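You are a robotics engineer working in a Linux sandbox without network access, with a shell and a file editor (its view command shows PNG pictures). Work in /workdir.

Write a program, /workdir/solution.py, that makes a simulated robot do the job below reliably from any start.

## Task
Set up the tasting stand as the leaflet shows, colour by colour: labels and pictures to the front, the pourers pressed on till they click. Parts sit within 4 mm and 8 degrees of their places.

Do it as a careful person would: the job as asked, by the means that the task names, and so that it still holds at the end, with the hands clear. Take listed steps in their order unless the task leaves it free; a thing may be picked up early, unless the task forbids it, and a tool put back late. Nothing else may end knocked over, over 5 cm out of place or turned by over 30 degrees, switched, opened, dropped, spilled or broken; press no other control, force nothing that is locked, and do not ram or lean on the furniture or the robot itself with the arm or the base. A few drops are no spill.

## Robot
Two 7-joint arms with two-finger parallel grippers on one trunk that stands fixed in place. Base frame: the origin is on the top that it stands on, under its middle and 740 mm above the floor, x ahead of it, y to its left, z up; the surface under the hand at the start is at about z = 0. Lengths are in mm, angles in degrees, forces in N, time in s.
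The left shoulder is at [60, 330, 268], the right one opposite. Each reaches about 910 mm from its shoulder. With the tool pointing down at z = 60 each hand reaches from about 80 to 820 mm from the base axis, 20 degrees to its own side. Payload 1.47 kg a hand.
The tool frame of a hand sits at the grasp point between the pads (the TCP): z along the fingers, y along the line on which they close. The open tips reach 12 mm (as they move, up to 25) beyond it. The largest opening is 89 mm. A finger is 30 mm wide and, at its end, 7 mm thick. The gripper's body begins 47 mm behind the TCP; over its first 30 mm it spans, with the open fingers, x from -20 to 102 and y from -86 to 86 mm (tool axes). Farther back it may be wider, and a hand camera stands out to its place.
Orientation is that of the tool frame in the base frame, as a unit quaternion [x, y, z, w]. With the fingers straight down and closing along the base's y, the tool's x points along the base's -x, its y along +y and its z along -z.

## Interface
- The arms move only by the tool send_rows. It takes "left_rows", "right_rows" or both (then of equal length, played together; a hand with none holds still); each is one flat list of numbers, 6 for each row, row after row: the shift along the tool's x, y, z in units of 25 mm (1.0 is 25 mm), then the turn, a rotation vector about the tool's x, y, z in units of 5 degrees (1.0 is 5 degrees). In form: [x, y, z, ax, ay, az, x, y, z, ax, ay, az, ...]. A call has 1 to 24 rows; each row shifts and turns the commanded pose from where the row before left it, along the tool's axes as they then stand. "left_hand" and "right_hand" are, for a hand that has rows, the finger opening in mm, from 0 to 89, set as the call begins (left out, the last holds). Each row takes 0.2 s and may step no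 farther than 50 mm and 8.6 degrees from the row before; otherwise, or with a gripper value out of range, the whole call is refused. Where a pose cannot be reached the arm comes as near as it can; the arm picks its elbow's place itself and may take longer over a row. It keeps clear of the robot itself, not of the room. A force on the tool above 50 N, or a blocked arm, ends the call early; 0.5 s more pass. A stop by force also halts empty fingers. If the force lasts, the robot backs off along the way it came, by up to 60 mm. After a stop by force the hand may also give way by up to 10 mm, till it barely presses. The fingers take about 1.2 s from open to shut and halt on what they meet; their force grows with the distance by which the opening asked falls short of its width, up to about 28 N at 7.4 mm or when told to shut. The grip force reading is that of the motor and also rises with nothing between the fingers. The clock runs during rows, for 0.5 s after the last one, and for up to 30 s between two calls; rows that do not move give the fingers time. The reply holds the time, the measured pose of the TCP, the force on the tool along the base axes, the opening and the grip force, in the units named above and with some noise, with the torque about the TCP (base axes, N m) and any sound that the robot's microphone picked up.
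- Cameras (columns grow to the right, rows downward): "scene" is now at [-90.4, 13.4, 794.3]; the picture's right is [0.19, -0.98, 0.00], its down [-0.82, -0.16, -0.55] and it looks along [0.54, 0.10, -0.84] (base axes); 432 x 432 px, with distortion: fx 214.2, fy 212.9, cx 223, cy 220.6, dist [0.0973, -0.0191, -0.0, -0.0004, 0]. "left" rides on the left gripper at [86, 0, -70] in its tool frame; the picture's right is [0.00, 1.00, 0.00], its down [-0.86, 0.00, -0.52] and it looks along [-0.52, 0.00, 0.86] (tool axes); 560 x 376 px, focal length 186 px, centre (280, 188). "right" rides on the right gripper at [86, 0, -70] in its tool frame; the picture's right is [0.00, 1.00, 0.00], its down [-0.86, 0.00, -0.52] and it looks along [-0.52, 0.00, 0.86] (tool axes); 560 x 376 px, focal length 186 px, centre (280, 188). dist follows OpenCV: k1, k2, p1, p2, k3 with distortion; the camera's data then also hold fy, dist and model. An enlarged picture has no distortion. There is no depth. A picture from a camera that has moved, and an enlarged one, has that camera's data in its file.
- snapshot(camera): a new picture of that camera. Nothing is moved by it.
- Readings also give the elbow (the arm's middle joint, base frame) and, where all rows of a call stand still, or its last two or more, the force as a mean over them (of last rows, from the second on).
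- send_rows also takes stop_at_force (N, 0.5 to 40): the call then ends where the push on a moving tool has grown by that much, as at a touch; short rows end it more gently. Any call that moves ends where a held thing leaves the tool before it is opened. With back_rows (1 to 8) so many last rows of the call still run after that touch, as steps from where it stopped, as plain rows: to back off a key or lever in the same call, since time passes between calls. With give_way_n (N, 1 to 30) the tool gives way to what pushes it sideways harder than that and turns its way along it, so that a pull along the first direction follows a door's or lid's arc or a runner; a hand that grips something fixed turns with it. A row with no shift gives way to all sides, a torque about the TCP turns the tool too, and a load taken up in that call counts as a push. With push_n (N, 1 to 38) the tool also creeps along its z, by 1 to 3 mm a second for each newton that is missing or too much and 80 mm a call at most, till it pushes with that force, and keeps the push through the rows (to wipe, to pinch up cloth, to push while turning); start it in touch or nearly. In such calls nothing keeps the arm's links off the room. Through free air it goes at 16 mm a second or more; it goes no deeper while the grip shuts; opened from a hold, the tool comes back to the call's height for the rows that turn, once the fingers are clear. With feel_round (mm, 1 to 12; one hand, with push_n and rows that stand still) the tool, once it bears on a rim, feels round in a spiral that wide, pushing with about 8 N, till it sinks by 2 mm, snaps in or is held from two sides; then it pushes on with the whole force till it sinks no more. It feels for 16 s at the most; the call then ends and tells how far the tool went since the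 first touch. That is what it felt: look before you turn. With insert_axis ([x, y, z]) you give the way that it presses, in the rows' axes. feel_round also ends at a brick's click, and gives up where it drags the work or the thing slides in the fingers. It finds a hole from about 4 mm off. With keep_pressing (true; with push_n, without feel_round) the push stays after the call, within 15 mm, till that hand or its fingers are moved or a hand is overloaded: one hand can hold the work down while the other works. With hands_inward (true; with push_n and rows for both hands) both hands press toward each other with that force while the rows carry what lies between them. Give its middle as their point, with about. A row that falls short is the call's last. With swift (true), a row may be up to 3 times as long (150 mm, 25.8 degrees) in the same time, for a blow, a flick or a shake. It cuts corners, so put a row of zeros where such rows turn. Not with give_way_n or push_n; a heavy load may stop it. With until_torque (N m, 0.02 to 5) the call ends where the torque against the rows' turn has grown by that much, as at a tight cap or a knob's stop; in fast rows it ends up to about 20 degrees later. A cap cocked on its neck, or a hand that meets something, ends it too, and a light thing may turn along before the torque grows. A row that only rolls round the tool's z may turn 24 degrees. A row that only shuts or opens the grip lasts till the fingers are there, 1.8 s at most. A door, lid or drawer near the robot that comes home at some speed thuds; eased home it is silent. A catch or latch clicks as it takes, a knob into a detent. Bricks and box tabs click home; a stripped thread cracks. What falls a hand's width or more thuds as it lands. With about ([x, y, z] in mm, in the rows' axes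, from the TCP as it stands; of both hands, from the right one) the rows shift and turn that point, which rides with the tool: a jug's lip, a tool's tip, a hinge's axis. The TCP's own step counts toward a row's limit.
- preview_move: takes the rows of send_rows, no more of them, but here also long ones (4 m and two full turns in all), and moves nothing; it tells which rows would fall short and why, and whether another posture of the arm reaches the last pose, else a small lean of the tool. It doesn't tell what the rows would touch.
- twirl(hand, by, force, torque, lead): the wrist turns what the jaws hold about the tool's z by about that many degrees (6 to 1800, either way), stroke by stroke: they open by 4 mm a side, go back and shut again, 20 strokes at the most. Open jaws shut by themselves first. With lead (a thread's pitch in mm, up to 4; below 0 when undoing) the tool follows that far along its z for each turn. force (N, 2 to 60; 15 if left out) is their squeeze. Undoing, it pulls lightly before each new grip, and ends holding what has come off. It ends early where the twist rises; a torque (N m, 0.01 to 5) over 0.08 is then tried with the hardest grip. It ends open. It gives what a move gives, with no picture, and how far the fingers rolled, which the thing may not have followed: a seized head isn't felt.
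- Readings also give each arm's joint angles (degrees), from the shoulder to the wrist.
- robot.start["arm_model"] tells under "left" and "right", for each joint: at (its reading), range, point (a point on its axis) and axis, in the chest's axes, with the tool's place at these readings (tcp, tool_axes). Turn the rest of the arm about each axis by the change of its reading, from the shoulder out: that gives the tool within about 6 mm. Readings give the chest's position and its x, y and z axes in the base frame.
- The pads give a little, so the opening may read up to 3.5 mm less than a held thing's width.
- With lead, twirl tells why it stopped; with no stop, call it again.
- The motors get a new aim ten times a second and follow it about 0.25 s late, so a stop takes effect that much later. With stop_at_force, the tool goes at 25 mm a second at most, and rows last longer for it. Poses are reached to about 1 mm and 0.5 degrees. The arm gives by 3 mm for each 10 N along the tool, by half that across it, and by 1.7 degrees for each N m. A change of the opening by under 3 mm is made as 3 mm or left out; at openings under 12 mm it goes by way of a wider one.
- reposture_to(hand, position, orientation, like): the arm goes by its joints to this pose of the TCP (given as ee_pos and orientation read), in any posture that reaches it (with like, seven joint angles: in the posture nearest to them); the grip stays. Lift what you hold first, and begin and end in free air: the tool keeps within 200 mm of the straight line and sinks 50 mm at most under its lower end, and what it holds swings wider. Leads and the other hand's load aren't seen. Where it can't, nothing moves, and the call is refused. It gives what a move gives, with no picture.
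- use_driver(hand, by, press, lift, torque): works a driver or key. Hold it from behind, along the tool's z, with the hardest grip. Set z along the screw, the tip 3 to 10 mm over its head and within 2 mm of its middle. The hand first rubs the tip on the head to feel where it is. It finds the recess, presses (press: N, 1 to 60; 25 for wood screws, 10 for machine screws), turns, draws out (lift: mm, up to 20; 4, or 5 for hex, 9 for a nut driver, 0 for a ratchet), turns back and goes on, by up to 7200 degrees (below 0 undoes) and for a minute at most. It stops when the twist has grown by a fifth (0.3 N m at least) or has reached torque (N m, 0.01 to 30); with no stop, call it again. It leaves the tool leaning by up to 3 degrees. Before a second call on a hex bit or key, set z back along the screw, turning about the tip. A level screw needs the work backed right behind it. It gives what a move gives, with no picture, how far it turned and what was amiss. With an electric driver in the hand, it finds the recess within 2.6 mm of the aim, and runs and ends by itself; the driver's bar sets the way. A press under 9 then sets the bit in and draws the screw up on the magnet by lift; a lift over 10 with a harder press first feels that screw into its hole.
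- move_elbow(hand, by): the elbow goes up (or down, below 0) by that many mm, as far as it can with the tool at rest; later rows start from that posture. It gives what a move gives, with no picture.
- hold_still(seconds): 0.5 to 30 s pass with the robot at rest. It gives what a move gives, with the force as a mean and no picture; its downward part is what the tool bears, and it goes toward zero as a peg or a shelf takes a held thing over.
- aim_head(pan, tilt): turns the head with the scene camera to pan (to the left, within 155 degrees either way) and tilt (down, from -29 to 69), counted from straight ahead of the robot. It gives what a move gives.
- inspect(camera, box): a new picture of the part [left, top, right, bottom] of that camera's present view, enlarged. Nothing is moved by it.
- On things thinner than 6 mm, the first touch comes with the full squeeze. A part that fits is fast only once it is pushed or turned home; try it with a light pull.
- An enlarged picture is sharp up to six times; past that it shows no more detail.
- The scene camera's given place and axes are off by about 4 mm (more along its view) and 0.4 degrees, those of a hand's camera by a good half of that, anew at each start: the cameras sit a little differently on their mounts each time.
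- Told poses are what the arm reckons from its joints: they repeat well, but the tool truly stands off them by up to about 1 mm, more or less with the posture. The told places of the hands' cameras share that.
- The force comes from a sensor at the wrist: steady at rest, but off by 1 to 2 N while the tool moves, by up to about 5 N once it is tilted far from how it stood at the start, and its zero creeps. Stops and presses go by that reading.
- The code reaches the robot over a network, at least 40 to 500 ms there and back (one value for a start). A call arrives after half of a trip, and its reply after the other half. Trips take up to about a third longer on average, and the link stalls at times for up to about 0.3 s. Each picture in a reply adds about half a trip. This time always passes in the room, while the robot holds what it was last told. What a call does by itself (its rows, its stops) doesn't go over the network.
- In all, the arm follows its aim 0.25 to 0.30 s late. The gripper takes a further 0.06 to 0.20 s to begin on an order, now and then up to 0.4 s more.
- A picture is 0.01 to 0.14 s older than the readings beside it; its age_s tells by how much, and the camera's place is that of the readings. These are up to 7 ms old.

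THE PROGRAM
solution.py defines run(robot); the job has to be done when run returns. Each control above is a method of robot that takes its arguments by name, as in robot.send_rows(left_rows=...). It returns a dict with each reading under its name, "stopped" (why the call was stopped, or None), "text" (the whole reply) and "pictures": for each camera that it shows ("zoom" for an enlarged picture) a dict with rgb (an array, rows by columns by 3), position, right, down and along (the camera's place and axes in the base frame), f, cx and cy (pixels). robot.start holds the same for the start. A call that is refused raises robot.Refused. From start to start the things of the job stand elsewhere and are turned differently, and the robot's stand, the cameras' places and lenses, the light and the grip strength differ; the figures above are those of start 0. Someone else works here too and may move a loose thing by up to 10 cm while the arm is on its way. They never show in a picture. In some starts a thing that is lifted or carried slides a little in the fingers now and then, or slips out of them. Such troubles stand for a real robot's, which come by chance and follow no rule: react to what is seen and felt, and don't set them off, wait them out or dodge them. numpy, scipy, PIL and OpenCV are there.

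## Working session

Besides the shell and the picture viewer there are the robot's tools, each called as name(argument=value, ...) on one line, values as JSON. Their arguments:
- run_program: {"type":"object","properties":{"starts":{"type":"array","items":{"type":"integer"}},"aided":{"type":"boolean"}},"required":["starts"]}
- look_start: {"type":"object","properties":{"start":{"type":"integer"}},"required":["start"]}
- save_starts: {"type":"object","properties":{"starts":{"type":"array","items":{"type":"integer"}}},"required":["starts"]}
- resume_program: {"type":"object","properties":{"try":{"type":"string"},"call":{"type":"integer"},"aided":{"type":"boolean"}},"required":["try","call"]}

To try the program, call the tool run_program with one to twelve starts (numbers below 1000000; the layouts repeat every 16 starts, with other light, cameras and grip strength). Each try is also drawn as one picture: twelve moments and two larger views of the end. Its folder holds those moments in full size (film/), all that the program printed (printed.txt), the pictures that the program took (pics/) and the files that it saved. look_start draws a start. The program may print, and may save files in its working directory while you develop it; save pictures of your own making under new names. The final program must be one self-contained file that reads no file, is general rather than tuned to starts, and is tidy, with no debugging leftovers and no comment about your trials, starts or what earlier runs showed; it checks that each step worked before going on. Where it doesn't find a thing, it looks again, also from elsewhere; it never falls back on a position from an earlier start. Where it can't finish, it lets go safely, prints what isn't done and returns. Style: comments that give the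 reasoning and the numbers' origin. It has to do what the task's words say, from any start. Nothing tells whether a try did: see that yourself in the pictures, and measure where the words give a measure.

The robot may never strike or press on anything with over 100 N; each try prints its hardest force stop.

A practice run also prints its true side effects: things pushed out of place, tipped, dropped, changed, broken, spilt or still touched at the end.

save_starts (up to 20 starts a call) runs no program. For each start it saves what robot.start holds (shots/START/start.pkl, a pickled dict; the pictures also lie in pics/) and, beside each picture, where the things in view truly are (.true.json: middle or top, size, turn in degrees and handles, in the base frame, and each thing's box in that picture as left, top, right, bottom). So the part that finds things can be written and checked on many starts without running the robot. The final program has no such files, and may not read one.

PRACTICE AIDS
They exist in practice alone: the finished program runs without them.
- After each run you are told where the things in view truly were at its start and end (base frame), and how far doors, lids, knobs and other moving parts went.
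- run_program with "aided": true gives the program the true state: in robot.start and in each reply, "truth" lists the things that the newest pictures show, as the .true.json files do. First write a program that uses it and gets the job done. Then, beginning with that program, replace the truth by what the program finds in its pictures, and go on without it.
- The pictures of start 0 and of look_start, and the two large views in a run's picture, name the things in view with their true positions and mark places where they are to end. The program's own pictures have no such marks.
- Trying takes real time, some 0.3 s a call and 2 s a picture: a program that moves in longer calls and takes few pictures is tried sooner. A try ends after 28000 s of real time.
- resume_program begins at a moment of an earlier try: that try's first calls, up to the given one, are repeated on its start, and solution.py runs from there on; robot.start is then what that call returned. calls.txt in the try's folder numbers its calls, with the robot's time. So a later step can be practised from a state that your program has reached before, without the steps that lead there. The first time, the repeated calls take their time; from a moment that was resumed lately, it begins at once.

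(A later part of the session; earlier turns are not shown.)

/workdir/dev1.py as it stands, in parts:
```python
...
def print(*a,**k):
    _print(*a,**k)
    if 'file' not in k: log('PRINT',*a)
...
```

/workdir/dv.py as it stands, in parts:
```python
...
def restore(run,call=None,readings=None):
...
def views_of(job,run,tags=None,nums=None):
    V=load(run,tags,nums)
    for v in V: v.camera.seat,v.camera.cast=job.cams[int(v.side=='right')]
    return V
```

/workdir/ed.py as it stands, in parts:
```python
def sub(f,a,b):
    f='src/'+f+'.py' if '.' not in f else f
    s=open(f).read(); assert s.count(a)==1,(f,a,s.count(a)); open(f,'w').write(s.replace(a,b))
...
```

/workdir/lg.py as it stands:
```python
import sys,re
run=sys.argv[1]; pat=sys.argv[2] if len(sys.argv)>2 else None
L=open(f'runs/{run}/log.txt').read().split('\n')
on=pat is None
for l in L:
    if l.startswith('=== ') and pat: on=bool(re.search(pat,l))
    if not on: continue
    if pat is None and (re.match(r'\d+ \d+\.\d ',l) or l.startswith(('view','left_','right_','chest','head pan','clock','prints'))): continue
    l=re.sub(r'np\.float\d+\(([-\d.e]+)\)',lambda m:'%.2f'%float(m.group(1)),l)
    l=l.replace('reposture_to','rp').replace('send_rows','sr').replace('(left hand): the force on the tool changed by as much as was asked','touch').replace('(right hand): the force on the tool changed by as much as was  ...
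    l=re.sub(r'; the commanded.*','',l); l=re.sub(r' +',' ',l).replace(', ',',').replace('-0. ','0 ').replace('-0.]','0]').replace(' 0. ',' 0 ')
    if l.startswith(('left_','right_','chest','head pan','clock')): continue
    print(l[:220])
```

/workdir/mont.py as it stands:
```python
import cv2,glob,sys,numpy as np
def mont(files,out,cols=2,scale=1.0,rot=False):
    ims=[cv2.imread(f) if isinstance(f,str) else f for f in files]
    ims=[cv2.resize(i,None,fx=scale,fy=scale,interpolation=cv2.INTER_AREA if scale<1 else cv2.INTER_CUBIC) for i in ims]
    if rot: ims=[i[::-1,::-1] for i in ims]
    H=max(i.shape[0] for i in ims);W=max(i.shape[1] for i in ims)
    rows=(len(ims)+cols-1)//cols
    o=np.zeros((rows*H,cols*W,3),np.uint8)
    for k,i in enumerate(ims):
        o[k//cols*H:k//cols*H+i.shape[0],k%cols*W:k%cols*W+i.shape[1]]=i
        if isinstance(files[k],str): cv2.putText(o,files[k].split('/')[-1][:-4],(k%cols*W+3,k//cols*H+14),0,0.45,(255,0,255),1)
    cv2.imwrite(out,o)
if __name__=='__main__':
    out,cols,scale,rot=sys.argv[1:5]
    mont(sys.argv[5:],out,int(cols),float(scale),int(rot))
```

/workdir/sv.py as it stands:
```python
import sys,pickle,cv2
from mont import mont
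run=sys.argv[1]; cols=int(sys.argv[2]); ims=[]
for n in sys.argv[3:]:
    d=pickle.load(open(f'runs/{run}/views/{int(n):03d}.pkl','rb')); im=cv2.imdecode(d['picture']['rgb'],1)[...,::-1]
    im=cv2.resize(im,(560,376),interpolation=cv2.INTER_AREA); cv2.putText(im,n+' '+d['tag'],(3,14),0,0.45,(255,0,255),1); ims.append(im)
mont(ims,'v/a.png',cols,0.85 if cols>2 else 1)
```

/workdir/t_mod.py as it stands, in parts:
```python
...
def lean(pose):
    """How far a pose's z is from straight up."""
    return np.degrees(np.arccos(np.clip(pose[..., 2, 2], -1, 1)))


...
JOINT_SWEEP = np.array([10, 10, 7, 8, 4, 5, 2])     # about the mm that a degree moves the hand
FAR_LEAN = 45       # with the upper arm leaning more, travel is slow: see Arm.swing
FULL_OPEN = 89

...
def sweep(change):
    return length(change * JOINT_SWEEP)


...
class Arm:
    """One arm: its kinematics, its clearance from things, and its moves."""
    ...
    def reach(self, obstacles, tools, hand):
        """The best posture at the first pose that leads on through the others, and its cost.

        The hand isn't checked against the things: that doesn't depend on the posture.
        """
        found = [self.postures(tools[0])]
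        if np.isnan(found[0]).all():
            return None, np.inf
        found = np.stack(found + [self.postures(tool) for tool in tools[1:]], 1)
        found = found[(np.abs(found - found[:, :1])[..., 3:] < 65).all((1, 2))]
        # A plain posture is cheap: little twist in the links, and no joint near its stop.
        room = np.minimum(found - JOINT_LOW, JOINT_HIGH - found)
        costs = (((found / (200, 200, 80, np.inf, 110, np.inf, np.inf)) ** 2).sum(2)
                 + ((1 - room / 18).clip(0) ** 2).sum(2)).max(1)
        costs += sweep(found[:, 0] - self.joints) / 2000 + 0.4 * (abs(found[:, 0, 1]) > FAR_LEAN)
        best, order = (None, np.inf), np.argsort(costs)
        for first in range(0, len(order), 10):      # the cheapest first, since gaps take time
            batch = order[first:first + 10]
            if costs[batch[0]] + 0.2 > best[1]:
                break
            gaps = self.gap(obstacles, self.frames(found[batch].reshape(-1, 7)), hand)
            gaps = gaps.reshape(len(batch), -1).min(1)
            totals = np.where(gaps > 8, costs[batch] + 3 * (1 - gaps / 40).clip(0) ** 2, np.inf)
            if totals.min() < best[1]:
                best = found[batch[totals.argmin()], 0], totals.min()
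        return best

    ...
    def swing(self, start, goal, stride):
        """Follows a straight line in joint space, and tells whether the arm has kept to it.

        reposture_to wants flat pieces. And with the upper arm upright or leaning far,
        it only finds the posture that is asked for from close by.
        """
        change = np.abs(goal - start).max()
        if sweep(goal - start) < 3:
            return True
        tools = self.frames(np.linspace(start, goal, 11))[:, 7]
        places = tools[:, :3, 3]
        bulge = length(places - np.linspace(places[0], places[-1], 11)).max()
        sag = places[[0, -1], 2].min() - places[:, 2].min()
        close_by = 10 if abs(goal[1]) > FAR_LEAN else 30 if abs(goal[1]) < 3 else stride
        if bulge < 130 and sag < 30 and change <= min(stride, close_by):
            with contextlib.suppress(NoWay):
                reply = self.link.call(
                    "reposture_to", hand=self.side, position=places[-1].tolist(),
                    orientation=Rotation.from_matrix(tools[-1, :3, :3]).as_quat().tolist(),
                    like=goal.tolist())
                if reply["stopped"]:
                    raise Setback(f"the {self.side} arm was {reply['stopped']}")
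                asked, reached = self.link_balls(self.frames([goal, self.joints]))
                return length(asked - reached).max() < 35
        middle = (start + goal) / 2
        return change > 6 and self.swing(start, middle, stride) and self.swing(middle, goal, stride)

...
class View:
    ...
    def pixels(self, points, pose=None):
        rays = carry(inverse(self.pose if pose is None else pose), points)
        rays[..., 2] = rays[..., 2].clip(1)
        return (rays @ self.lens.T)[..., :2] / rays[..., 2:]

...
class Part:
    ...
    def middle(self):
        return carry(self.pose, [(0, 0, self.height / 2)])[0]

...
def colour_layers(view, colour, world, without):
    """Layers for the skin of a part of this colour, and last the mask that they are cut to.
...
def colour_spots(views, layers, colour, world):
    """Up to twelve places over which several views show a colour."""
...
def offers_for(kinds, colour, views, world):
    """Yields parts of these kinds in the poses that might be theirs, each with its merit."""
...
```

```bash
cd /workdir && export OMP_NUM_THREADS=1 && python ov.py 028_start5 028_start3 028_start6 028_start9 | grep -v REFUSED | cut -c1-220; for r in 5 3 6 9; do grep -c "heard: snap" runs/028_start$r/log.txt; done
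```

```text
## 028_start5
    room [703.1,-538.6,-1.9] guess [690.6,-526.6,-3.2]
    survey stand 0.73 room [707.3,-537.3,-1.6]
    found [0.78,0.78,0.71,0.8,0.84,0.71,0.7,0.69,0.71,0.85,0.75,0.87,0.82,0.77,0.71,0.86]
orange bottle call 116 view 20 cpu 162
blue bottle call 137 view 25 cpu 168
black pourer call 452 view 99 cpu 213
     plan left cost 6.3 w 28 open 46 tilt 60 tcp [-17. 0. 27.] goal [ 521. -352. 0.] lean 0
orange cup call 565 view 128 cpu 234
     plan left cost 5.7 w 39 open 57 tilt 120 tcp [-18. 5. 30.] goal [449. 507. 18.] lean 85
blue cup call 610 view 140 cpu 242
     plan left cost 6.8 w 39 open 57 tilt 30 tcp [-13. -4. 49.] goal [405. 145. 30.] lean 0
     held err [0.1 0.5 2.2] tilt 0/1 yaw 94/-93
blue tile call 731 view 173 cpu 254
    PRINT The tasting stand is set up.
  min: -F -27 -25 study 0.57 0.58 hover 0.64 0.65 -short -1.7 -1.6 stand 0.73 0.77 placed 0.64 0.69 inspect 0.56 0.65 neck 0.59 0.62 header 0.057 0.084
## 028_start3
    room [696.6,-593.0,-3.1] guess [698.3,-564.0,-3.6]
    survey stand 0.74 room [697.1,-592.2,-3.9]
    found [0.72,0.73,0.7,0.82,0.84,0.76,0.75,0.74,0.72,0.79,0.76,0.72,0.81,0.61,0.75,0.83]
orange bottle call 115 view 20 cpu 139
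     held err [-0.9 -0.2 2.6] tilt 0/0 yaw -78/-78
    felt
     held err [-0.7 0.5 2.1] tilt 0/1 yaw -78/-78
blue bottle call 214 view 51 cpu 159
     plan left cost 6.1 w 36 open 54 tilt 135 tcp [-21. 0. -3.] goal [510. 416. 27.] lean 90
black pourer call 359 view 86 cpu 182
    felt
black pourer call 416 view 100 cpu 190
     plan right cost 6.7 w 28 open 46 tilt 60 tcp [-17. 0. 27.] goal [ 518. -415. 0.] lean 0
black pourer call 436 view 105 cpu 192
    felt
orange cup call 628 view 142 cpu 223
     held err [2.1 0.4 1.1] tilt 0/1 yaw -3/-147
blue tile call 724 view 173 cpu 233
    PRINT The tasting stand is set up.
  min: -F -31 -28 study 0.57 0.57 hover 0.53 0.58 stand 0.75 0.75 -short -11.4 -10.6 placed 0.61 0.65 inspect 0.58 0.59 neck 0.54 0.61 header 0.057 0.083
## 028_start6
    room [695.5,-449.5,5.4] guess [730.1,-480.9,7.6]
    survey stand 0.78 room [702.0,-454.0,5.5]
    found [0.71,0.77,0.7,0.65,0.8,0.7,0.67,0.38,0.71,0.72,0.68,0.86,0.82,0.81,0.73,0.82]
black pourer call 354 view 86 cpu 211
     plan left cost 5.9 w 28 open 46 tilt 30 tcp [-14. 0. 30.] goal [ 505. -247. 0.] lean 0
black pourer call 377 view 91 cpu 214
    felt
black pourer call 425 view 100 cpu 218
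    PRINT the black pourer is not where it was
    gone [(0.0,'blue cup'),(0.37,'green bottle'),(0.37,'orange bottle')] 14
    PRINT the blue cup has been moved
black pourer call 526 view 115 cpu 233
     plan right cost 6.5 w 28 open 46 tilt 60 tcp [-17. 0. 27.] goal [ 438. -329. 0.] lean 0
black pourer call 553 view 120 cpu 235
    564 925.8 w 46.0 0.1 [10,-1,-4,140,-19,50,83] dq 23 STRAY [ 33. -1. -26. 140. -19. 50. 84.] 
    565 927.2 w 46.0 0.0 [10,0,-3,139,-18,51,109] dq 26 STRAY [ 36. -0. -29. 139. -18. 51. 109.] 
    566 928.7 w 46.0 0.0 [10,1,-3,138,-17,51,135] dq 29 STRAY [ 39. 1. -32. 138. -17. 51. 134.] 
    567 930.2 w 46.0 0.0 [10,1,-3,138,-17,51,135] dq 29 STRAY [ 39. 1. -32. 138. -17. 51. 134.] 
    570 933.8 w 46.0 0.0 [10,1,-3,138,-17,51,135] dq 22 STRAY [ 32. 1. -25. 138. -17. 51. 134.] 
    571 935.3 w 46.0 0.0 [10,1,-3,138,-17,51,135] dq 29 STRAY [ 39. 1. -32. 138. -17. 51. 134.] 
    PRINT the right arm does not follow its way
black pourer call 572 view 122 cpu 239
blue cup call 714 view 153 cpu 267
     plan left cost 7.8 w 50 open 68 tilt 90 tcp [-14. -23. 25.] goal [397. 625. 18.] lean 85
yellow tile call 766 view 167 cpu 276
blue tile call 836 view 188 cpu 285
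    PRINT The tasting stand is set up.
  min: -F -34 -32 study 0.0 0.54 hover 0.57 0.6 stand 0.72 0.74 -short -11.3 -1.9 placed 0.61 0.62 inspect 0.55 0.58 neck 0.57 0.59 header 0.057 0.085
## 028_start9
    room [586.6,-657.3,-12.4] guess [584.2,-683.9,-12.1]
    survey stand 0.76 room [600.0,-650.4,-11.1]
    found [0.7,0.73,0.66,0.81,0.8,0.73,0.72,0.71,0.73,0.87,0.73,0.73,0.79,0.82,0.71,0.85]
orange cup call 102 view 20 cpu 157
yellow bottle call 174 view 37 cpu 172
blue bottle call 272 view 61 cpu 187
black pourer call 359 view 83 cpu 201
    felt
black pourer call 393 view 92 cpu 210
    felt
black pourer call 454 view 106 cpu 218
     plan left cost 6.7 w 28 open 46 tilt 30 tcp [-14. 0. 30.] goal [ 96. -124. 0.] lean 0
yellow tile call 621 view 151 cpu 244
blue tile call 705 view 172 cpu 253
    PRINT The tasting stand is set up.
  min: -F -30 -27 study 0.47 0.5 hover 0.56 0.58 -short -11.6 -11.1 stand 0.75 0.75 placed 0.6 0.64 inspect 0.55 0.56 neck 0.57 0.58 header 0.058 0.082
4
4
4
4
```

View /workdir/runs/028_start5/film.png

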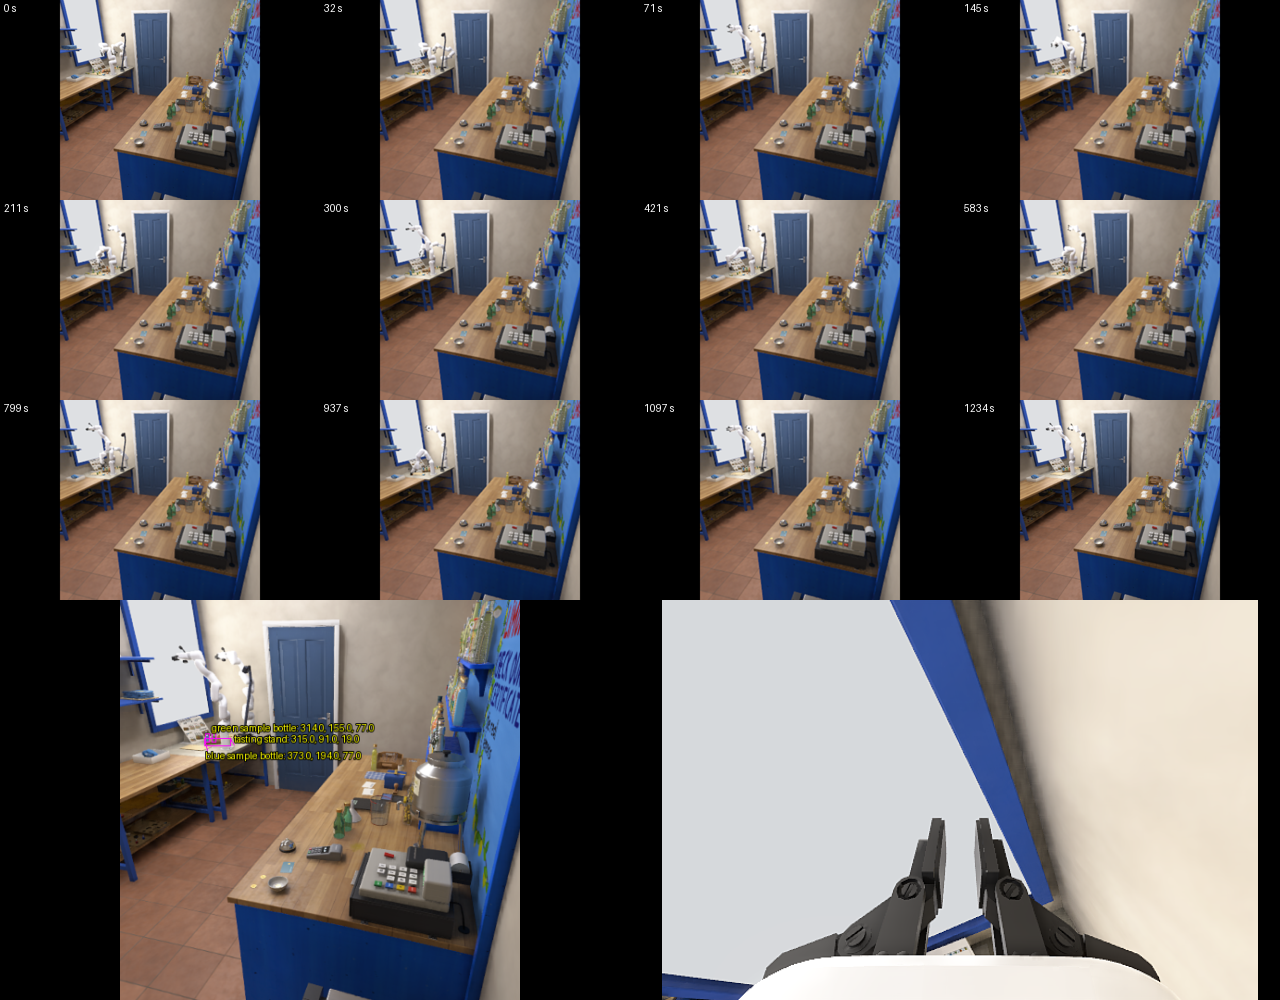

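```bash
cd /workdir && python lg.py 028_start3 "pourer call (359|416|436)" | cut -c1-250; echo; python lg.py 028_start6 "pourer call (425|553)" | cut -c1-200 | grep -v "dq [0-9] *$" | head -90
```

```text
=== advance black pourer call 359 view 86 cpu 182
360 627.4 rp left [425.2,-223.0,125.3] F [-0.2,-0.1,0.3] w 37.2 0.0 [71,39,-10,84,-24,53,-45] dq 2 
view 86 study black pourer
362 630.6 rp left [433.1,-218.0,125.8] F [-0.4,0.0,0.6] w 37.2 0.1 [43,42,8,78,24,59,39] dq 1 
view 87 study black pourer
study black pourer 0.7 (0.70,0.71)
 studied err [-0.7 0.5 0.1] tilt 0/0 yaw -2/-108
 plan left cost 2.0 w 28 open 46 tilt 0 tcp [ 0 0 28.] goal [366. 160. 126.] lean 0
364 633.6 sr left [432.8,-218.0,125.5] F [-0.1,0.1,0.6] w 46.3 0.1 [43,42,8,78,24,59,39] {'left_hand': 46.0} 
365 634.9 rp left [430.5,-227.1,118.6] F [-0.6,0.2,0.8] w 46.3 0.0 [45,45,8,73,16,62,40] dq 0 
366 636.0 rp left [432.9,-233.6,114.2] F [-0.2,-0.1,0.7] w 46.3 0.0 [48,48,6,67,10,65,39] dq 2 
367 637.3 rp left [436.2,-241.0,110.2] F [-0.3,-0.1,0.7] w 46.3 0.1 [50,51,8,61,1,68,41] dq 0 
368 638.4 rp left [443.7,-245.8,109.4] F [-0.6,-0.2,0.8] w 46.3 0.1 [52,54,8,56,-7,71,42] dq 0 
view 88 glance 
gone [(0.57,'black pourer'),(0.68,'black pourer'),(0.78,'orange tile')] 5
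view 89 take black pourer
hover 0.75 [-0.4 -0.1 0 0 0. 0 ]
371 640.8 sr left [443.0,-247.0,94.8] F [-0.5,0.1,0.8] w 46.3 0.1 [52,55,8,57,-8,69,42] {} 
 off [-0.1 -0.4 0.4]
372 644.0 sr left [443.4,-247.2,36.3] F [-0.3,0.4,0.6] w 46.3 0.1 [52,59,8,58,-8,63,42] {'stop_at_force': 8} 
 off [ 0.3 -0.6 -1.3]
373 646.1 sr left [443.3,-247.3,37.5] F [-0.8,0.9,3.2] w 28.1 16.5 [52,59,8,59,-8,63,42] {'left_hand': 22.0} 
374 647.6 sr left [443.3,-247.3,37.5] F [-1.0,0.7,3.2] w 28.1 27.6 [52,59,8,59,-8,63,42] {'left_hand': 19.0} 
375 649.6 sr left [442.7,-246.9,109.4] F [0.0,0.1,0.3] w 27.6 27.2 [52,54,8,55,-7,71,42] {} 
 off [-0.7 0.2 0.1]
376 652.2 rp left [366.8,159.8,219.4] F [-0.5,0.0,0.7] w 27.6 26.1 [28,-22,0,140,0,62,-4] dq 1 
view 90 set_in black pourer
stand 0.75 [ 0.5 0.1 0 0 0 0 ]
view 91 set_in black pourer
neck 0.54 [ 0.4 0.4 0 0 0 0.2]
379 655.0 sr left [366.4,159.1,190.2] F [-0.2,0.1,0.7] w 27.6 26.8 [28,-20,1,144,0,57,-4] {'stop_at_force': 4} 
 off [-0.7 0 -0.1]
view 92 look_in_hand black pourer
inhand 0.73 0.77 [ 0 0 -0.3 0 -1.4 0 ]
 held err [-1. 0.3 -0.1] tilt 0/0 yaw -18/-130
381 657.8 sr left [367.0,159.1,174.5] F [-0.3,0.1,0.7] w 27.6 26.1 [28,-19,1,145,0,54,-4] {'stop_at_force': 4} 
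 off [-0.1 0 0.2]
382 660.5 sr left [367.5,159.1,165.7] F [-0.7,0.1,1.4] w 27.6 27.0 [28,-18,1,146,0,52,-4] {'stop_at_force': 4} stopped in row 10 touch
 off [ 0.4 0 15.4]
view 93 look_in_hand black pourer
inhand 0.67 0.72 [ 0.3 0 -0.8 0 -1.6 0 ]
 held err [-0.8 0.3 0.4] tilt 0/0 yaw -18/-130
short 11.4
384 679.5 sr left [368.1,158.9,155.6] F [-2.2,0.1,8.7] w 27.6 26.3 [28,-17,1,147,0,50,-4] {'push_n': 10,'feel_round': 4,'insert_axis': [0.004403478748211087,0.0007906245934288089,0.999989992093754]} 
felt ['the left tool went since the first touch: [-0.1,0.6,-0.1]']
short 1.3
385 680.5 sr left [369.1,158.9,155.7] F [-2.5,0.5,12.0] w 27.6 27.0 [28,-17,1,147,0,50,-4] {} 
386 681.5 sr left [368.8,158.8,155.6] F [-2.7,1.0,15.5] w 27.6 26.5 [28,-17,1,147,0,50,-4] {} 
387 682.4 sr left [367.5,158.0,154.6] F [-3.1,1.7,17.4] w 27.6 27.2 [28,-17,2,147,0,50,-3] {} 
 >> heard: snap Fz 17.4
388 684.0 sr left [367.6,158.3,154.6] F [-1.7,0.9,8.5] w 27.6 26.8 [28,-17,2,147,0,50,-4] {} 
389 685.8 sr left [367.3,158.4,154.5] F [-0.3,-0.2,0.5] w 36.7 0.1 [28,-17,2,148,0,49,-4] {'left_hand': 37.0} 
390 687.8 sr left [366.8,158.4,230.6] F [-0.5,-0.2,0.6] w 36.7 0.0 [28,-23,2,139,0,64,-4] {} 
 off [-0.2 0.5 -3.9]
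view 94 set_in black pourer
placed 0.81 [ 0.2 0.1 0 0 0. 0.1]
 set err [-1.1 0.4 0 ] tilt 0/0 yaw -18/-130
=== advance black pourer call 416 view 100 cpu 190
417 744.5 rp right [511.2,-309.5,103.9] F [0.0,0.3,-0.6] w 36.7 0.1 [2,17,0,115,1,63,2] dq 2 
view 100 study black pourer
419 748.8 rp right [540.3,-314.1,103.3] F [0.2,0.7,-0.5] w 36.7 0.0 [-12,6,14,137,-18,24,-143] dq 1 
view 101 study black pourer
study black pourer 0.64 (0.64,0.82)
 studied err [ 0.6 0.4 0 ] tilt 90/90 yaw 107/-179
 plan right cost 6.7 w 28 open 46 tilt 60 tcp [-17. 0 27.] goal [ 518. -415. 0.] lean 0
421 750.8 sr right [540.3,-314.1,103.1] F [0.2,0.5,-0.5] w 45.6 0.1 [-11,6,14,137,-18,24,-143] {'right_hand': 46.0} 
422 755.5 rp right [525.3,-309.3,81.9] F [0.1,0.6,-0.4] w 45.6 0.0 [9,17,-19,124,44,55,49] dq 3 
view 102 glance 
gone [(0.69,'black pourer'),(0.73,'orange tile')] 2
view 103 take black pourer
hover 0.71 [0 0.6 0.1 0 0. 0 ]
425 758.0 sr right [526.5,-308.7,65.7] F [0.1,0.5,-0.3] w 45.6 0.0 [8,20,-18,123,47,54,47] {} 
 off [ 0.6 0.3 -0.8]
426 760.1 sr right [525.4,-308.7,31.4] F [0.1,0.6,-0.4] w 45.6 0.0 [8,24,-17,123,50,51,43] {'stop_at_force': 8} 
 off [-0.4 0.3 -0.1]
427 761.7 sr right [525.3,-308.7,31.6] F [0.2,0.4,0.3] w 22.3 1.9 [8,24,-17,123,50,51,43] {'right_hand': 22.0} 
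428 763.5 sr right [525.6,-308.6,82.2] F [0.2,0.6,-0.9] w 22.3 1.8 [9,18,-19,123,44,56,49] {} 
 off [0.3 0.1 0.6]
429 765.2 rp right [524.9,-308.6,182.0] F [-0.1,0.5,-0.3] w 22.3 2.0 [45,12,-58,119,42,70,56] dq 3 
430 768.2 rp right [508.9,-399.6,92.1] F [0.4,0.0,-0.7] w 22.3 1.9 [86,46,-79,145,-60,16,137] dq 2 
431 770.5 sr right [508.4,-399.0,53.2] F [0.3,0.5,-0.7] w 22.3 1.6 [82,52,-72,143,-59,12,141] {'stop_at_force': 4} 
 off [-0.6 0.4 0.2]
view 104 look_in_hand black pourer
inhand 0.66 0.7 [-0.8 0 -3.7 0 -0.6 0 ]
 held err [ 0.2 -0.3 0.1] tilt 0/0 yaw -60/135
433 773.5 sr right [509.1,-399.6,37.2] F [0.5,0.2,-0.8] w 22.3 2.2 [81,57,-70,142,-59,9,145] {'stop_at_force': 4} 
 off [ 0.1 -0.2 0.2]
434 776.2 sr right [509.7,-399.7,27.3] F [0.0,0.7,-0.1] w 28.1 15.7 [79,58,-69,142,-58,9,146] {'stop_at_force': 4} stopped in row 10 touch
 off [ 0.7 -0.3 4.3]
short 0.3
435 777.6 sr right [509.7,-399.7,27.3] F [0.0,0.6,-0.7] w 37.2 0.0 [79,58,-69,142,-58,9,146] {'right_hand': 37.0} 
436 779.6 sr right [509.2,-399.7,107.4] F [0.6,0.6,-0.7] w 37.2 0.0 [89,43,-82,146,-58,17,132] {} 
 off [-0.2 0.1 0.1]
=== advance black pourer call 436 view 105 cpu 192
437 784.5 rp right [522.1,-393.6,288.9] F [0.1,0.6,-0.4] w 37.2 0.1 [35,-3,-47,110,9,73,86] dq 2 
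438 786.1 rp right [522.0,-394.3,117.5] F [0.0,0.3,-0.5] w 37.2 0.2 [2,9,-14,126,18,47,76] dq 1 
view 105 study black pourer
440 790.2 rp right [518.1,-416.9,120.9] F [0.0,0.7,-0.8] w 37.2 0.1 [0,10,-2,124,-29,52,-63] dq 2 
view 106 study black pourer
study black pourer 0.67 (0.67,0.76)
 studied err [0.3 0.9 0.4] tilt 0/0 yaw 16/135
 plan right cost 1.6 w 28 open 46 tilt 8 tcp [-1. 0 28.] goal [410. -46. 126.] lean 0
442 794.5 sr right [517.9,-417.1,121.0] F [0.2,0.6,-0.6] w 46.1 0.1 [0,10,-2,124,-28,53,-62] {'right_hand': 46.0} 
443 796.4 rp right [516.7,-414.7,102.0] F [0.6,0.2,-1.0] w 46.1 0.0 [-5,6,-6,136,5,31,-16] dq 2 
view 107 glance 
gone [(0.89,'black pourer')] 1
view 108 take black pourer
hover 0.77 [ 0.6 0.1 0 0 0 0 ]
446 798.8 sr right [517.0,-413.3,87.1] F [0.3,0.8,-0.4] w 46.1 0.1 [-5,8,-6,136,5,29,-17] {} 
 off [0 0.7 0 ]
447 801.9 sr right [516.9,-415.6,29.1] F [0.8,0.6,-0.4] w 46.1 0.0 [-6,16,-4,137,8,19,-19] {'stop_at_force': 8} 
 off [-0.1 -1.6 0.5]
448 804.0 sr right [516.9,-415.6,29.1] F [0.7,0.4,-0.1] w 27.6 16.0 [-6,16,-5,137,8,19,-19] {'right_hand': 22.0} 
449 805.5 sr right [516.9,-415.6,29.1] F [0.7,0.3,-0.2] w 27.6 27.3 [-6,16,-5,137,8,19,-19] {'right_hand': 19.0} 
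450 807.7 sr right [516.7,-415.3,102.6] F [-0.1,0.6,-0.8] w 27.6 27.0 [-4,6,-6,136,4,31,-15] {} 
 off [-0.2 0.2 0 ]
451 810.4 rp right [409.5,-46.9,218.8] F [0.2,0.8,-0.7] w 27.6 26.8 [34,-8,6,129,-4,52,30] dq 1 
view 109 set_in black pourer
stand 0.79 [-0.2 0.8 0 0 0 0 ]
view 110 set_in black pourer
neck 0.61 [-0.2 0.1 0 0. 0 0.1]
454 814.0 sr right [409.8,-44.5,192.1] F [0.0,0.8,-0.2] w 27.6 27.4 [34,-6,7,132,-5,47,32] {'stop_at_force': 4} 
 off [-1. 1.1 1.4]
view 111 look_in_hand black pourer
inhand 0.66 0.75 [ 0 0 -1.2 0 0.3 0 ]
 held err [-0.6 -0.2 -0.8] tilt 0/1 yaw 27/146
456 817.0 sr right [410.7,-45.6,175.4] F [0.5,0.4,-0.4] w 27.6 27.3 [34,-4,6,133,-4,45,31] {'stop_at_force': 4} 
 off [-0.1 0 -0.5]
457 819.7 sr right [411.2,-45.3,166.5] F [-0.3,0.3,-0.1] w 27.6 27.1 [34,-3,6,133,-4,44,31] {'stop_at_force': 4} stopped in row 10 touch
 off [ 0.4 0.3 14.6]
view 112 look_in_hand black pourer
inhand 0.77 0.76 [ 0.1 0 0.2 0 -0.2 0 ]
 held err [-0.3 0 -1.4] tilt 0/1 yaw 27/146
short 10.6
459 823.8 sr right [412.1,-45.2,156.5] F [-0.4,0.1,0.6] w 27.6 27.3 [34,-2,7,134,-5,42,32] {'push_n': 10,'feel_round': 4,'insert_axis': [-0.12658749942436567,0.0007848649211431007,0.9919551345582831]} stopped in row 2 (r
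felt ['the right tool went since the first touch: [-0.1,-0.2,-9.9]','stopped in row 2 (right hand): it sank and bears again,or is held from two sides
short 0.6
460 824.8 sr right [412.3,-44.9,156.5] F [-0.7,-0.2,3.5] w 27.6 27.0 [34,-2,7,134,-5,42,32] {} 
461 825.7 sr right [412.6,-44.4,156.8] F [-0.7,-0.2,6.0] w 27.6 27.0 [34,-2,7,134,-5,42,32] {} 
462 826.7 sr right [412.8,-44.7,156.8] F [-2.1,-0.7,9.9] w 27.6 27.2 [34,-2,7,134,-5,41,32] {} 
463 827.7 sr right [412.7,-44.7,156.8] F [-1.6,-1.0,12.5] w 27.6 27.0 [34,-2,7,134,-5,41,32] {} 
464 828.6 sr right [412.5,-44.9,156.7] F [-1.6,-0.2,14.9] w 27.6 27.5 [34,-2,7,134,-5,42,32] {} 
465 829.6 sr right [412.6,-44.7,156.6] F [-2.9,-1.3,18.5] w 27.6 27.6 [34,-2,7,134,-5,42,32] {} 
466 830.6 sr right [412.6,-44.5,156.6] F [-3.0,-2.1,21.4] w 27.6 27.4 [34,-2,7,134,-5,42,32] {} 
467 831.5 sr right [412.5,-44.8,155.8] F [-2.2,-1.6,23.2] w 27.6 26.7 [34,-2,7,134,-5,41,32] {} 
468 832.5 sr right [412.6,-44.7,155.7] F [-3.1,-2.3,25.6] w 27.6 27.4 [34,-2,7,134,-5,41,32] {} 
469 833.5 sr right [412.5,-44.8,155.6] F [-2.8,-1.8,28.1] w 27.6 26.3 [34,-2,7,134,-6,42,32] {} 
470 834.5 sr right [412.2,-44.7,155.5] F [-2.5,-2.0,31.0] w 27.6 27.1 [34,-2,7,134,-5,41,32] {} 
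471 835.4 sr right [411.4,-45.4,149.1] F [-1.6,0.1,24.1] w 27.1 26.0 [33,-1,7,134,-5,41,32] {} 
 >> heard: snap Fz 24.1
472 837.0 sr right [411.3,-45.4,149.2] F [0.3,0.1,0.4] w 27.1 25.3 [33,-1,7,134,-5,41,32] {} 
473 838.4 sr right [411.3,-45.4,149.1] F [0.4,0.1,0.0] w 37.2 0.0 [33,-1,7,134,-5,41,32] {'right_hand': 37.0} 
474 840.4 sr right [411.0,-45.3,228.5] F [0.2,0.8,-0.1] w 37.2 0.2 [33,-8,7,127,-3,54,30] {} 
 off [-0.3 0.2 -0.6]
view 113 set_in black pourer
placed 0.76 [-0.3 0.5 0.2 0 0 0 ]
 set err [-0.2 1.1 0.2] tilt 0/0 yaw 27/149
476 844.1 rp right [322.1,82.5,278.0] F [-0.1,0.3,-0.4] w 37.2 0.1 [52,-13,9,131,-17,40,-93] dq 3 
view 114 inspect 
inspect yellow bottle 0.64
inspect black pourer 0.71
inspect orange bottle 0.58
inspect black pourer 0.73
478 846.4 rp right [351.2,-23.1,283.6] F [0.0,0.4,-0.6] w 37.2 0.1 [48,-24,4,137,-17,50,-131] dq 1 
view 115 inspect 
inspect green bottle 0.68
inspect black pourer 0.72
inspect blue bottle 0.73
inspect black pourer 0.75
unseen

=== advance black pourer call 425 view 100 cpu 218
view 100 study black pourer
study black pourer 0.0 (0.16,-0.07)
PRINT the black pourer is not where it was
437 741.8 sr right [533.9,-202.7,285.0] F [-0.3,0.3,0.3] w 88.8 0.0 [15,-14,-1,131,1,39,129] {'right_hand': 89.0} 
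view 101 look_round 
view 102 look_round 
gone [(0.47,'green tile'),(0.66,'yellow cup'),(0.88,'orange tile')] 5
stock: missing ['black pourer']
view 103 look_over_table 
view 104 look_over_table 
view 105 look_over_table 
view 106 look_over_table 
stock stand 0.86
gone [(0.0,'blue cup'),(0.37,'green bottle'),(0.37,'orange bottle')] 14
PRINT the blue cup has been moved
stock: missing ['blue cup']
=== advance black pourer call 553 view 120 cpu 235
view 120 study black pourer
view 121 study black pourer
study black pourer 0.69 (0.69,0.74)
 studied err [ 0.3 -0.7 -0.4] tilt 0/0 yaw 4/75
 plan right cost 2.3 w 28 open 46 tilt 16 tcp [ 1. 2. 31.] goal [355. 44. 126.] lean 0
559 918.0 sr right [439.5,-338.7,118.6] F [0.6,0.0,0.3] w 46.0 0.1 [16,-6,-9,144,-27,46,-69] {'right_hand': 46.0} 
561 921.4 rp right [439.0,-333.5,111.0] F [0.6,-0.1,0.1] w 46.0 0.0 [12,-4,-6,142,-22,48,6] dq 12 
562 922.8 rp right [439.0,-331.8,108.2] F [0.8,0.2,0.1] w 46.0 0.0 [12,-2,-5,141,-21,48,32] dq 16 
563 924.3 rp right [439.0,-330.2,106.2] F [0.8,0.2,0.2] w 46.0 0.0 [11,-2,-4,141,-20,49,58] dq 19 
564 925.8 rp right [439.5,-328.8,105.1] F [0.5,0.1,0.1] w 46.0 0.1 [10,-1,-4,140,-19,50,83] dq 23 STRAY [ 33. -1. -26. 140. -19. 50. 84.] 
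565 927.2 rp right [439.6,-328.0,103.5] F [0.8,0.3,0.1] w 46.0 0.0 [10,0,-3,139,-18,51,109] dq 26 STRAY [ 36. 0 -29. 139. -18. 51. 109.] 
566 928.7 rp right [439.4,-325.7,102.2] F [0.6,0.1,0.2] w 46.0 0.0 [10,1,-3,138,-17,51,135] dq 29 STRAY [ 39. 1. -32. 138. -17. 51. 134.] 
567 930.2 rp right [439.4,-325.8,102.2] F [0.5,0.1,0.1] w 46.0 0.0 [10,1,-3,138,-17,51,135] dq 29 STRAY [ 39. 1. -32. 138. -17. 51. 134.] 
569 932.5 rp right [439.4,-326.0,101.2] F [0.5,0.1,0.5] w 46.0 0.1 [10,1,-3,138,-17,51,135] dq 14 
570 933.8 rp right [439.5,-326.0,102.2] F [0.6,0.3,0.5] w 46.0 0.0 [10,1,-3,138,-17,51,135] dq 22 STRAY [ 32. 1. -25. 138. -17. 51. 134.] 
571 935.3 rp right [439.5,-326.1,102.1] F [0.7,0.3,0.5] w 46.0 0.0 [10,1,-3,138,-17,51,135] dq 29 STRAY [ 39. 1. -32. 138. -17. 51. 134.] 
BACK OUT
572 937.6 sr right [439.8,-326.0,152.4] F [0.7,0.1,0.1] w 46.0 0.1 [10,-5,-3,135,-16,60,132] {} 
 off [0.3 0.1 0.3]
PRINT the right arm does not follow its way
```

```bash
cd /workdir && export OMP_NUM_THREADS=1 && cat > /tmp/e.py <<'EOF'
import sys; sys.path.insert(0,'/workdir')
from ed import *
sub('b_arm','''FAR_LEAN = 45       # with the upper arm leaning more, travel is slow: see Arm.swing
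''','''UPRIGHT, FAR_LEAN = 3, 45   # with the upper arm leaning less or more, travel is slow: see swing
''')
sub('b_arm','''        costs += sweep(found[:, 0] - self.joints) / 2000 + 0.4 * (abs(found[:, 0, 1]) > FAR_LEAN)
''','''        leans = np.abs(found[:, 0, 1])
        costs += 0.4 * ((leans < UPRIGHT) | (leans > FAR_LEAN))
        costs += sweep(found[:, 0] - self.joints) / 2000
''')
sub('b_arm','''30 if abs(goal[1]) < 3 else stride''','''30 if abs(goal[1]) < UPRIGHT else stride''')
EOF
python /tmp/e.py && ./b.sh && ./mk.sh t_mod.py dev0.py dev1.py && cat bs.py bv.py && python sv.py 028_start6 2 100 && (nohup python bs.py 028_start5 028_start3 028_start6 028_start9 027_start8 026_start0 > /tmp/bs.out 2>&1 &)
```

```text
# benchmark of Lookout.study's pose search
import sys,re; from dv import *
def cases(run):
    L=open(f'runs/{run}/log.txt').read().split('\n')
    for i,l in enumerate(L):
        m=re.match(r'=== advance (\w+) (\w+) call (\d+) view (\d+)',l)
        if not m: continue
        job=restore(run,int(m[3])); n=int(m[4]); V=views_of(job,run,['study'],(n,n+1))
        if len(V)<2: continue
        c=[p for p in job.world.loose() if str(p)==m[1]+' '+m[2]]
        mid=np.mean([v.eye for v in V],0); p=min(c,key=lambda p:length((p.middle-mid)[:2]))
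        t=truth_of(p,V[1].truth)
        if t is None or length(p.middle-t['centre'])>30: continue
        yield job,p,V,t,n
def err(p,pose,t):
    d=length(carry(pose,[(0,0,p.height/2)])[0]-t['centre']); a=abs(lean(pose)-t['tilt'])
    if p.symmetry and t['tilt']<5: a=max(a,abs((xyy(pose)[2]-t['yaw']+p.symmetry/2)%p.symmetry-p.symmetry/2))
    return d,a
if __name__=='__main__':
  for run in sys.argv[1:]:
    E=[]; t0=time.process_time()
    for job,p,V,t,n in cases(run):
        w=job.world
        if hasattr(t_mod,'locate'): pose,merit=locate(p,V,w)
        else: pose,merit=pin_down(p,V,[colour_layers(v,p.colour,w,[p]) for v in V],w,p.middle)
        d,a=err(p,pose,t); E.append((d,a,merit))
        if d>2 or a>4 or merit<0.45: print('  ',run,n,p,'err %.1f %.0f merit %.2f'%(d,a,merit),'prior %.1f %.0f'%err(p,p.pose,t),'tilt',t['tilt'])
    print(run,len(E),np.mean(E,0).round(2),'%.1f s each'%((time.process_time()-t0)/len(E)),flush=True)
# benchmark of the survey's find_parts against the poses of a run that went well
import sys; from dv import *
_so=t_mod.share_out; ALL={}
def so(parts,merits): ALL.update(merits); return _so(parts,merits)
t_mod.share_out=so
for run in sys.argv[1:]:
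    job=restore(run); w=job.world; V=views_of(job,run,['look_over_table'],range(0,20)); ALL.clear()
    old=[type(p)(p.colour,p.pose) for p in w.known()]
    for p in w.parts: p.pose=None
    t0=time.process_time(); find_parts(V,w,FAINT)
    ok=lambda o:any(str(q)==str(o) and length(q.middle-o.middle)<8 and abs(lean(q.pose)-lean(o.pose))<25 for q in old)
    print(run,'cpu %d'%(time.process_time()-t0),'wrong',[str(p) for p in w.parts if p.pose is None or not ok(p)],'least true',[(p.kind,round(float(p.debug[0]),2)) for p in sorted(w.known(),key=lambda p:p.debug[0])[:2]],
      'best false',[(str(o),round(float(m),2)) for o,m in sorted(ALL.items(),key=lambda x:-x[1]) if not ok(o)][:3],flush=True)
    T=views_of(job,run,None,[19])[0].truth
    for p in w.known():
        if not ok(p):
            t=truth_of(p,T); q=min((q for q in old if str(q)==str(p)),key=lambda q:length(q.middle-p.middle))
            print('    ',p,p.middle.round(),round(lean(p.pose)),np.round(p.debug,2),'old',q.middle.round(),round(lean(q.pose)),'truth',t['centre'],t['tilt'],[(round(lean(o.pose)),round(float(m),2)) for o,m in ALL.items() if str(o)==str(p) and length(o.middle-p.middle)<10])
```

View /workdir/v/a.png

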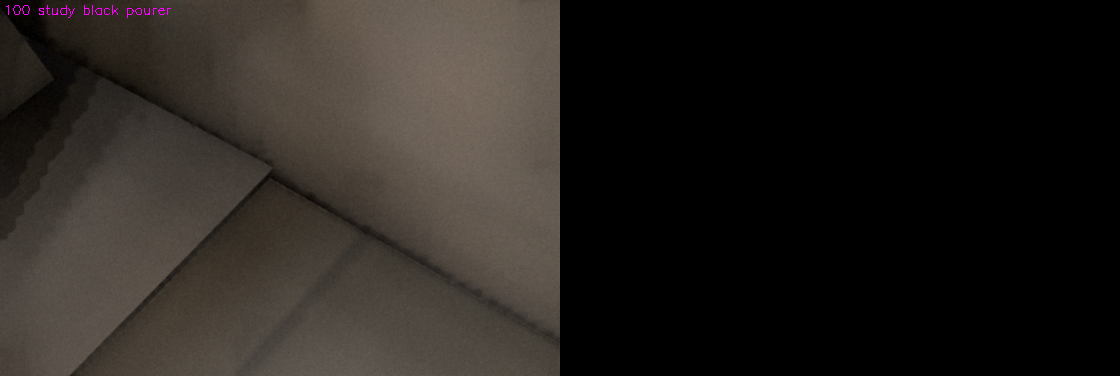

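```bash
cd /workdir && export OMP_NUM_THREADS=1 && cat dv.py && cat > /tmp/t1.py <<'EOF'
import sys; sys.path.insert(0,'/workdir')
from dv import *
run='028_start6'
job=restore(run); w=job.world; V=views_of(job,run,['look_over_table'],range(0,20))
for p in w.parts:
    if p.colour=='black': print(p.middle.round(),round(lean(p.pose))); p.pose=None
layers={v:colour_layers(v,'black',w,()) for v in V}
print(np.round(colour_spots(V,layers.values(),'black',w)))
for o,m in offers_for([Pourer],'black',V,w): print(o.middle.round(),round(lean(o.pose)),round(m,2),np.round(o.debug,2))
ims=[]
for v in V:
    px=v.pixels(np.array([[330,-190,20.]]))[0].astype(int)
    if 0<px[0]<1120 and 0<px[1]<752:
        im=np.pad(v.rgb,((200,200),(200,200),(0,0)))[px[1]+200-94:px[1]+200+94,px[0]+200-140:px[0]+200+140]
        ims.append(cv2.resize(im,None,fx=2,fy=2)[...,::-1])
while len(ims)%2: ims.append(0*ims[0])
cv2.imwrite('v/a.png',np.vstack([np.hstack(ims[i:i+2]) for i in range(0,len(ims),2)]))
EOF
python /tmp/t1.py; cat /tmp/bs.out
```

```text
import pickle,time,json,glob,numpy as np,cv2
from t_mod import *
from mont import mont
class FakeRobot: pass
def start_views(s):
    r=FakeRobot(); r.start=pickle.load(open(f'shots/{s}/start.pkl','rb')); L=Link(r); V=[]
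    for side in ('left','right'):
        c=Camera(Arm(L,side)); v=View(c,r.start['pictures'][side]); c.learn_cast([v]); V.append(v)
    return V
def xyy(T): return [round(float(x),1) for x in (T[0,3],T[1,3],bearing(T[1,0],T[0,0]))]
def draw(im,v,solid,col):
    C=corners(solid)
    for i in range(8):
        for j in range(i):
            if bin(i^j).count('1')==1:
                P=np.linspace(C[i],C[j],40); ok=carry(inverse(v.pose),P)[:,2]>15; u=v.pixels(P)
                if ok.sum()>1: cv2.polylines(im,[np.int32(u[ok]*8)],False,col,1,cv2.LINE_AA,3)
def load(run,tags=None,nums=None):
    V=[]; cams={}
    for f in sorted(glob.glob(f'runs/{run}/views/*.pkl')):
        n=int(f[-7:-4])
        if nums is not None and n not in nums: continue
        d=pickle.load(open(f,'rb'))
        if tags and not any(t in d['tag'] for t in tags): continue
        r=FakeRobot(); r.start=d['readings']; arm=Arm(Link(r),d['side'])
        c=cams.setdefault(d['side'],Camera(arm)); c.arm=arm; c.cast=d['cast']; c.seat=d['seat']
        v=View(c,{**d['picture'],'rgb':cv2.imdecode(d['picture']['rgb'],1)}); v.tag=d['tag']; v.truth=d['truth']; v.number=n; v.side=d['side']; v.arm=arm; V.append(v)
    return V
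def true_part(t):
    n=t['name']; cls={'bottle':Bottle,'cup':Cup,'pourer':Pourer,'tile':Tile}.get(n.split()[-1])
    if cls: return cls(n.split()[0],shift(*t['centre'])@spin('z',t['yaw'])@spin('y',t.get('tilt',0) or 0)@shift(z=-cls.height/2))
def flat(t): return shift(*t['centre'][:2])@spin('z',t['yaw'])
def bgr(v): return v.rgb[...,::-1].copy()
RUNS={2:'011_start2',**{s:f'012_start{s}' for s in (0,3,5,6,9,10,15)}}
def recast(V):
    for side in('left','right'):
        W=[v for v in V if v.side==side]
        if W:
            W[0].camera.learn_cast([v for v in W if v.tag in('survey','room','stand')] or W)
            for v in W: v.maps.clear()
PAL={'yellow':(0,255,255),'orange':(0,100,255),'green':(0,255,0),'blue':(255,160,0),'oak':(30,60,110),'pine':(150,190,210),'grey':(128,128,128),'navy':(160,0,0)}
def classes(v):
    im=sum(v.shows(k)[...,None]*np.array(c) for k,c in PAL.items()); b=v.shows('black')[...,None]
    return (im*(1-0.6*b)+0.6*b*np.array([255,0,255])).astype(np.uint8)
def calibrated(s,tags):
    c=pickle.load(open('cal.pkl','rb'))[s]; V=load(RUNS[s],tags)
    for v in V:
        i=int(v.side=='right'); v.camera.seat=c['seats'][i]; v.camera.cast=c['casts'][i]
    return V,c
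def part_of(v):
    x,y=map(float,v.tag.split()[-2:])
    return min((p for p in map(true_part,v.truth.values()) if p),key=lambda p:length(p.middle[:2]-(x,y)))
def rect(v,pose,xr,zr,k=8,g=5):
    x=np.arange(xr[0],xr[1],1/k); z=np.arange(zr[1],zr[0],-1/k); X,Z=np.meshgrid(x,z)
    P=carry(pose,np.stack([X,0*X,Z],-1).reshape(-1,3)); q=v.pixels(P).reshape(*X.shape,2).astype('f4')
    im=cv2.remap(bgr(v),q,None,cv2.INTER_CUBIC); im=(255*(im/255.)**0.75).astype(np.uint8); ov=im.copy()
    for a in range(-200,200,g):
        c=(0,0,255) if a%(2*g)==0 else (255,200,0)
        cv2.line(ov,(int((a-xr[0])*k),0),(int((a-xr[0])*k),9999),c,1); y=int((zr[1]-a)*k); cv2.line(ov,(0,y),(9999,y),c,1)
        if a%(2*g)==0: cv2.putText(im,str(a),(2,y-2),0,0.4,(0,0,255)); cv2.putText(im,str(a),(int((a-xr[0])*k)+2,12),0,0.4,(0,0,255))
    return cv2.addWeighted(im,0.78,ov,0.22,0)
def facing(v,pose):
    e=carry(inverse(pose),[v.eye])[0]; return pose@spin('z',bearing(e[1],e[0])+90), e
def make_world(c):
    w=World(); w.room,w.stand,w.boards,w.leaflet=c['room'],c['stand'],c['boards'],c['leaflet']; w.surveyed=True
    w.parts=[k(c) for k in (Bottle,Cup,Tile) for c in COLOURS]+[Pourer('black') for _ in range(4)]
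    for p,T in zip(w.parts,c.get('parts',[])): p.pose=T
    return w
def all_truth(s): return pickle.load(open(sorted(glob.glob(f'runs/{RUNS[s]}/views/*.pkl'))[-1],'rb'))['truth']
def truth_of(p,T):
    c=[t for t in T.values() if t['name'].startswith(p.colour) and t['name'].endswith(p.kind)]
    return min(c,key=lambda t:length(p.middle-t['centre'])) if c else None
import t_mod
t_mod.log=lambda*a:None
def restore(run,call=None,readings=None):
    fs=sorted(glob.glob(f'runs/{run}/views/state*.pk')); f=fs[0] if call is None else [f for f in fs if int(f[-7:-3])<=call][-1]
    st=pickle.load(open(f,'rb')); r=FakeRobot(); r.start=st.get('readings') or pickle.load(open(f'runs/{run}/views/019.pkl','rb'))['readings']; job=Job(r)
    job.world.__dict__.update(st['world'])
    job.world.parts=[globals()[k](d['colour']) for k,d in st['parts']]
    for p,(k,d) in zip(job.world.parts,st['parts']): p.__dict__.update(d)
    for c,(seat,cast) in zip(job.body.cameras.values(),st['cams']): c.seat,c.cast=seat,cast
    job.left,job.right=job.body.arms
    job.body.working={'left':job.left,'right':job.right}.get(st['working']); job.cams=st['cams']
    return job
def views_of(job,run,tags=None,nums=None):
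    V=load(run,tags,nums)
    for v in V: v.camera.seat,v.camera.cast=job.cams[int(v.side=='right')]
    return V
[ 366. -170.   24.] 88
[ 306. -238.   36.] 0
[ 376. -244.   36.] 0
[ 676. -132.   14.] 91
[[ 284. -160.    9.]
 [ 383. -183.    9.]
 [ 307. -231.    9.]
 [ 372. -240.    9.]
 [ 510.  255.    0.]
 [ 333.  166.    0.]
 [ 286.  322.    0.]
 [ 506.  383.    0.]
 [ 654. -165.    0.]
 [  -7. -309.    0.]
 [ 147. -487.    0.]
 [ 291.  274.    0.]]
[ 365. -170.   24.] 88 0.81 [0.81 0.75]
[ 306. -238.   36.] 0 0.7 [0.7  0.53]
[ 376. -243.   36.] 0 0.67 [0.67 0.48]
[ 675. -152.   12.] 88 0.33 [0.39 0.38]
[ 0.  0. 27.] 0 0.0 [0 0]
[ 156. -511.   27.] 0 0.37 [0.37 0.47]
[306. 245. -13.] 109 0.08 [0.45 0.08]
```

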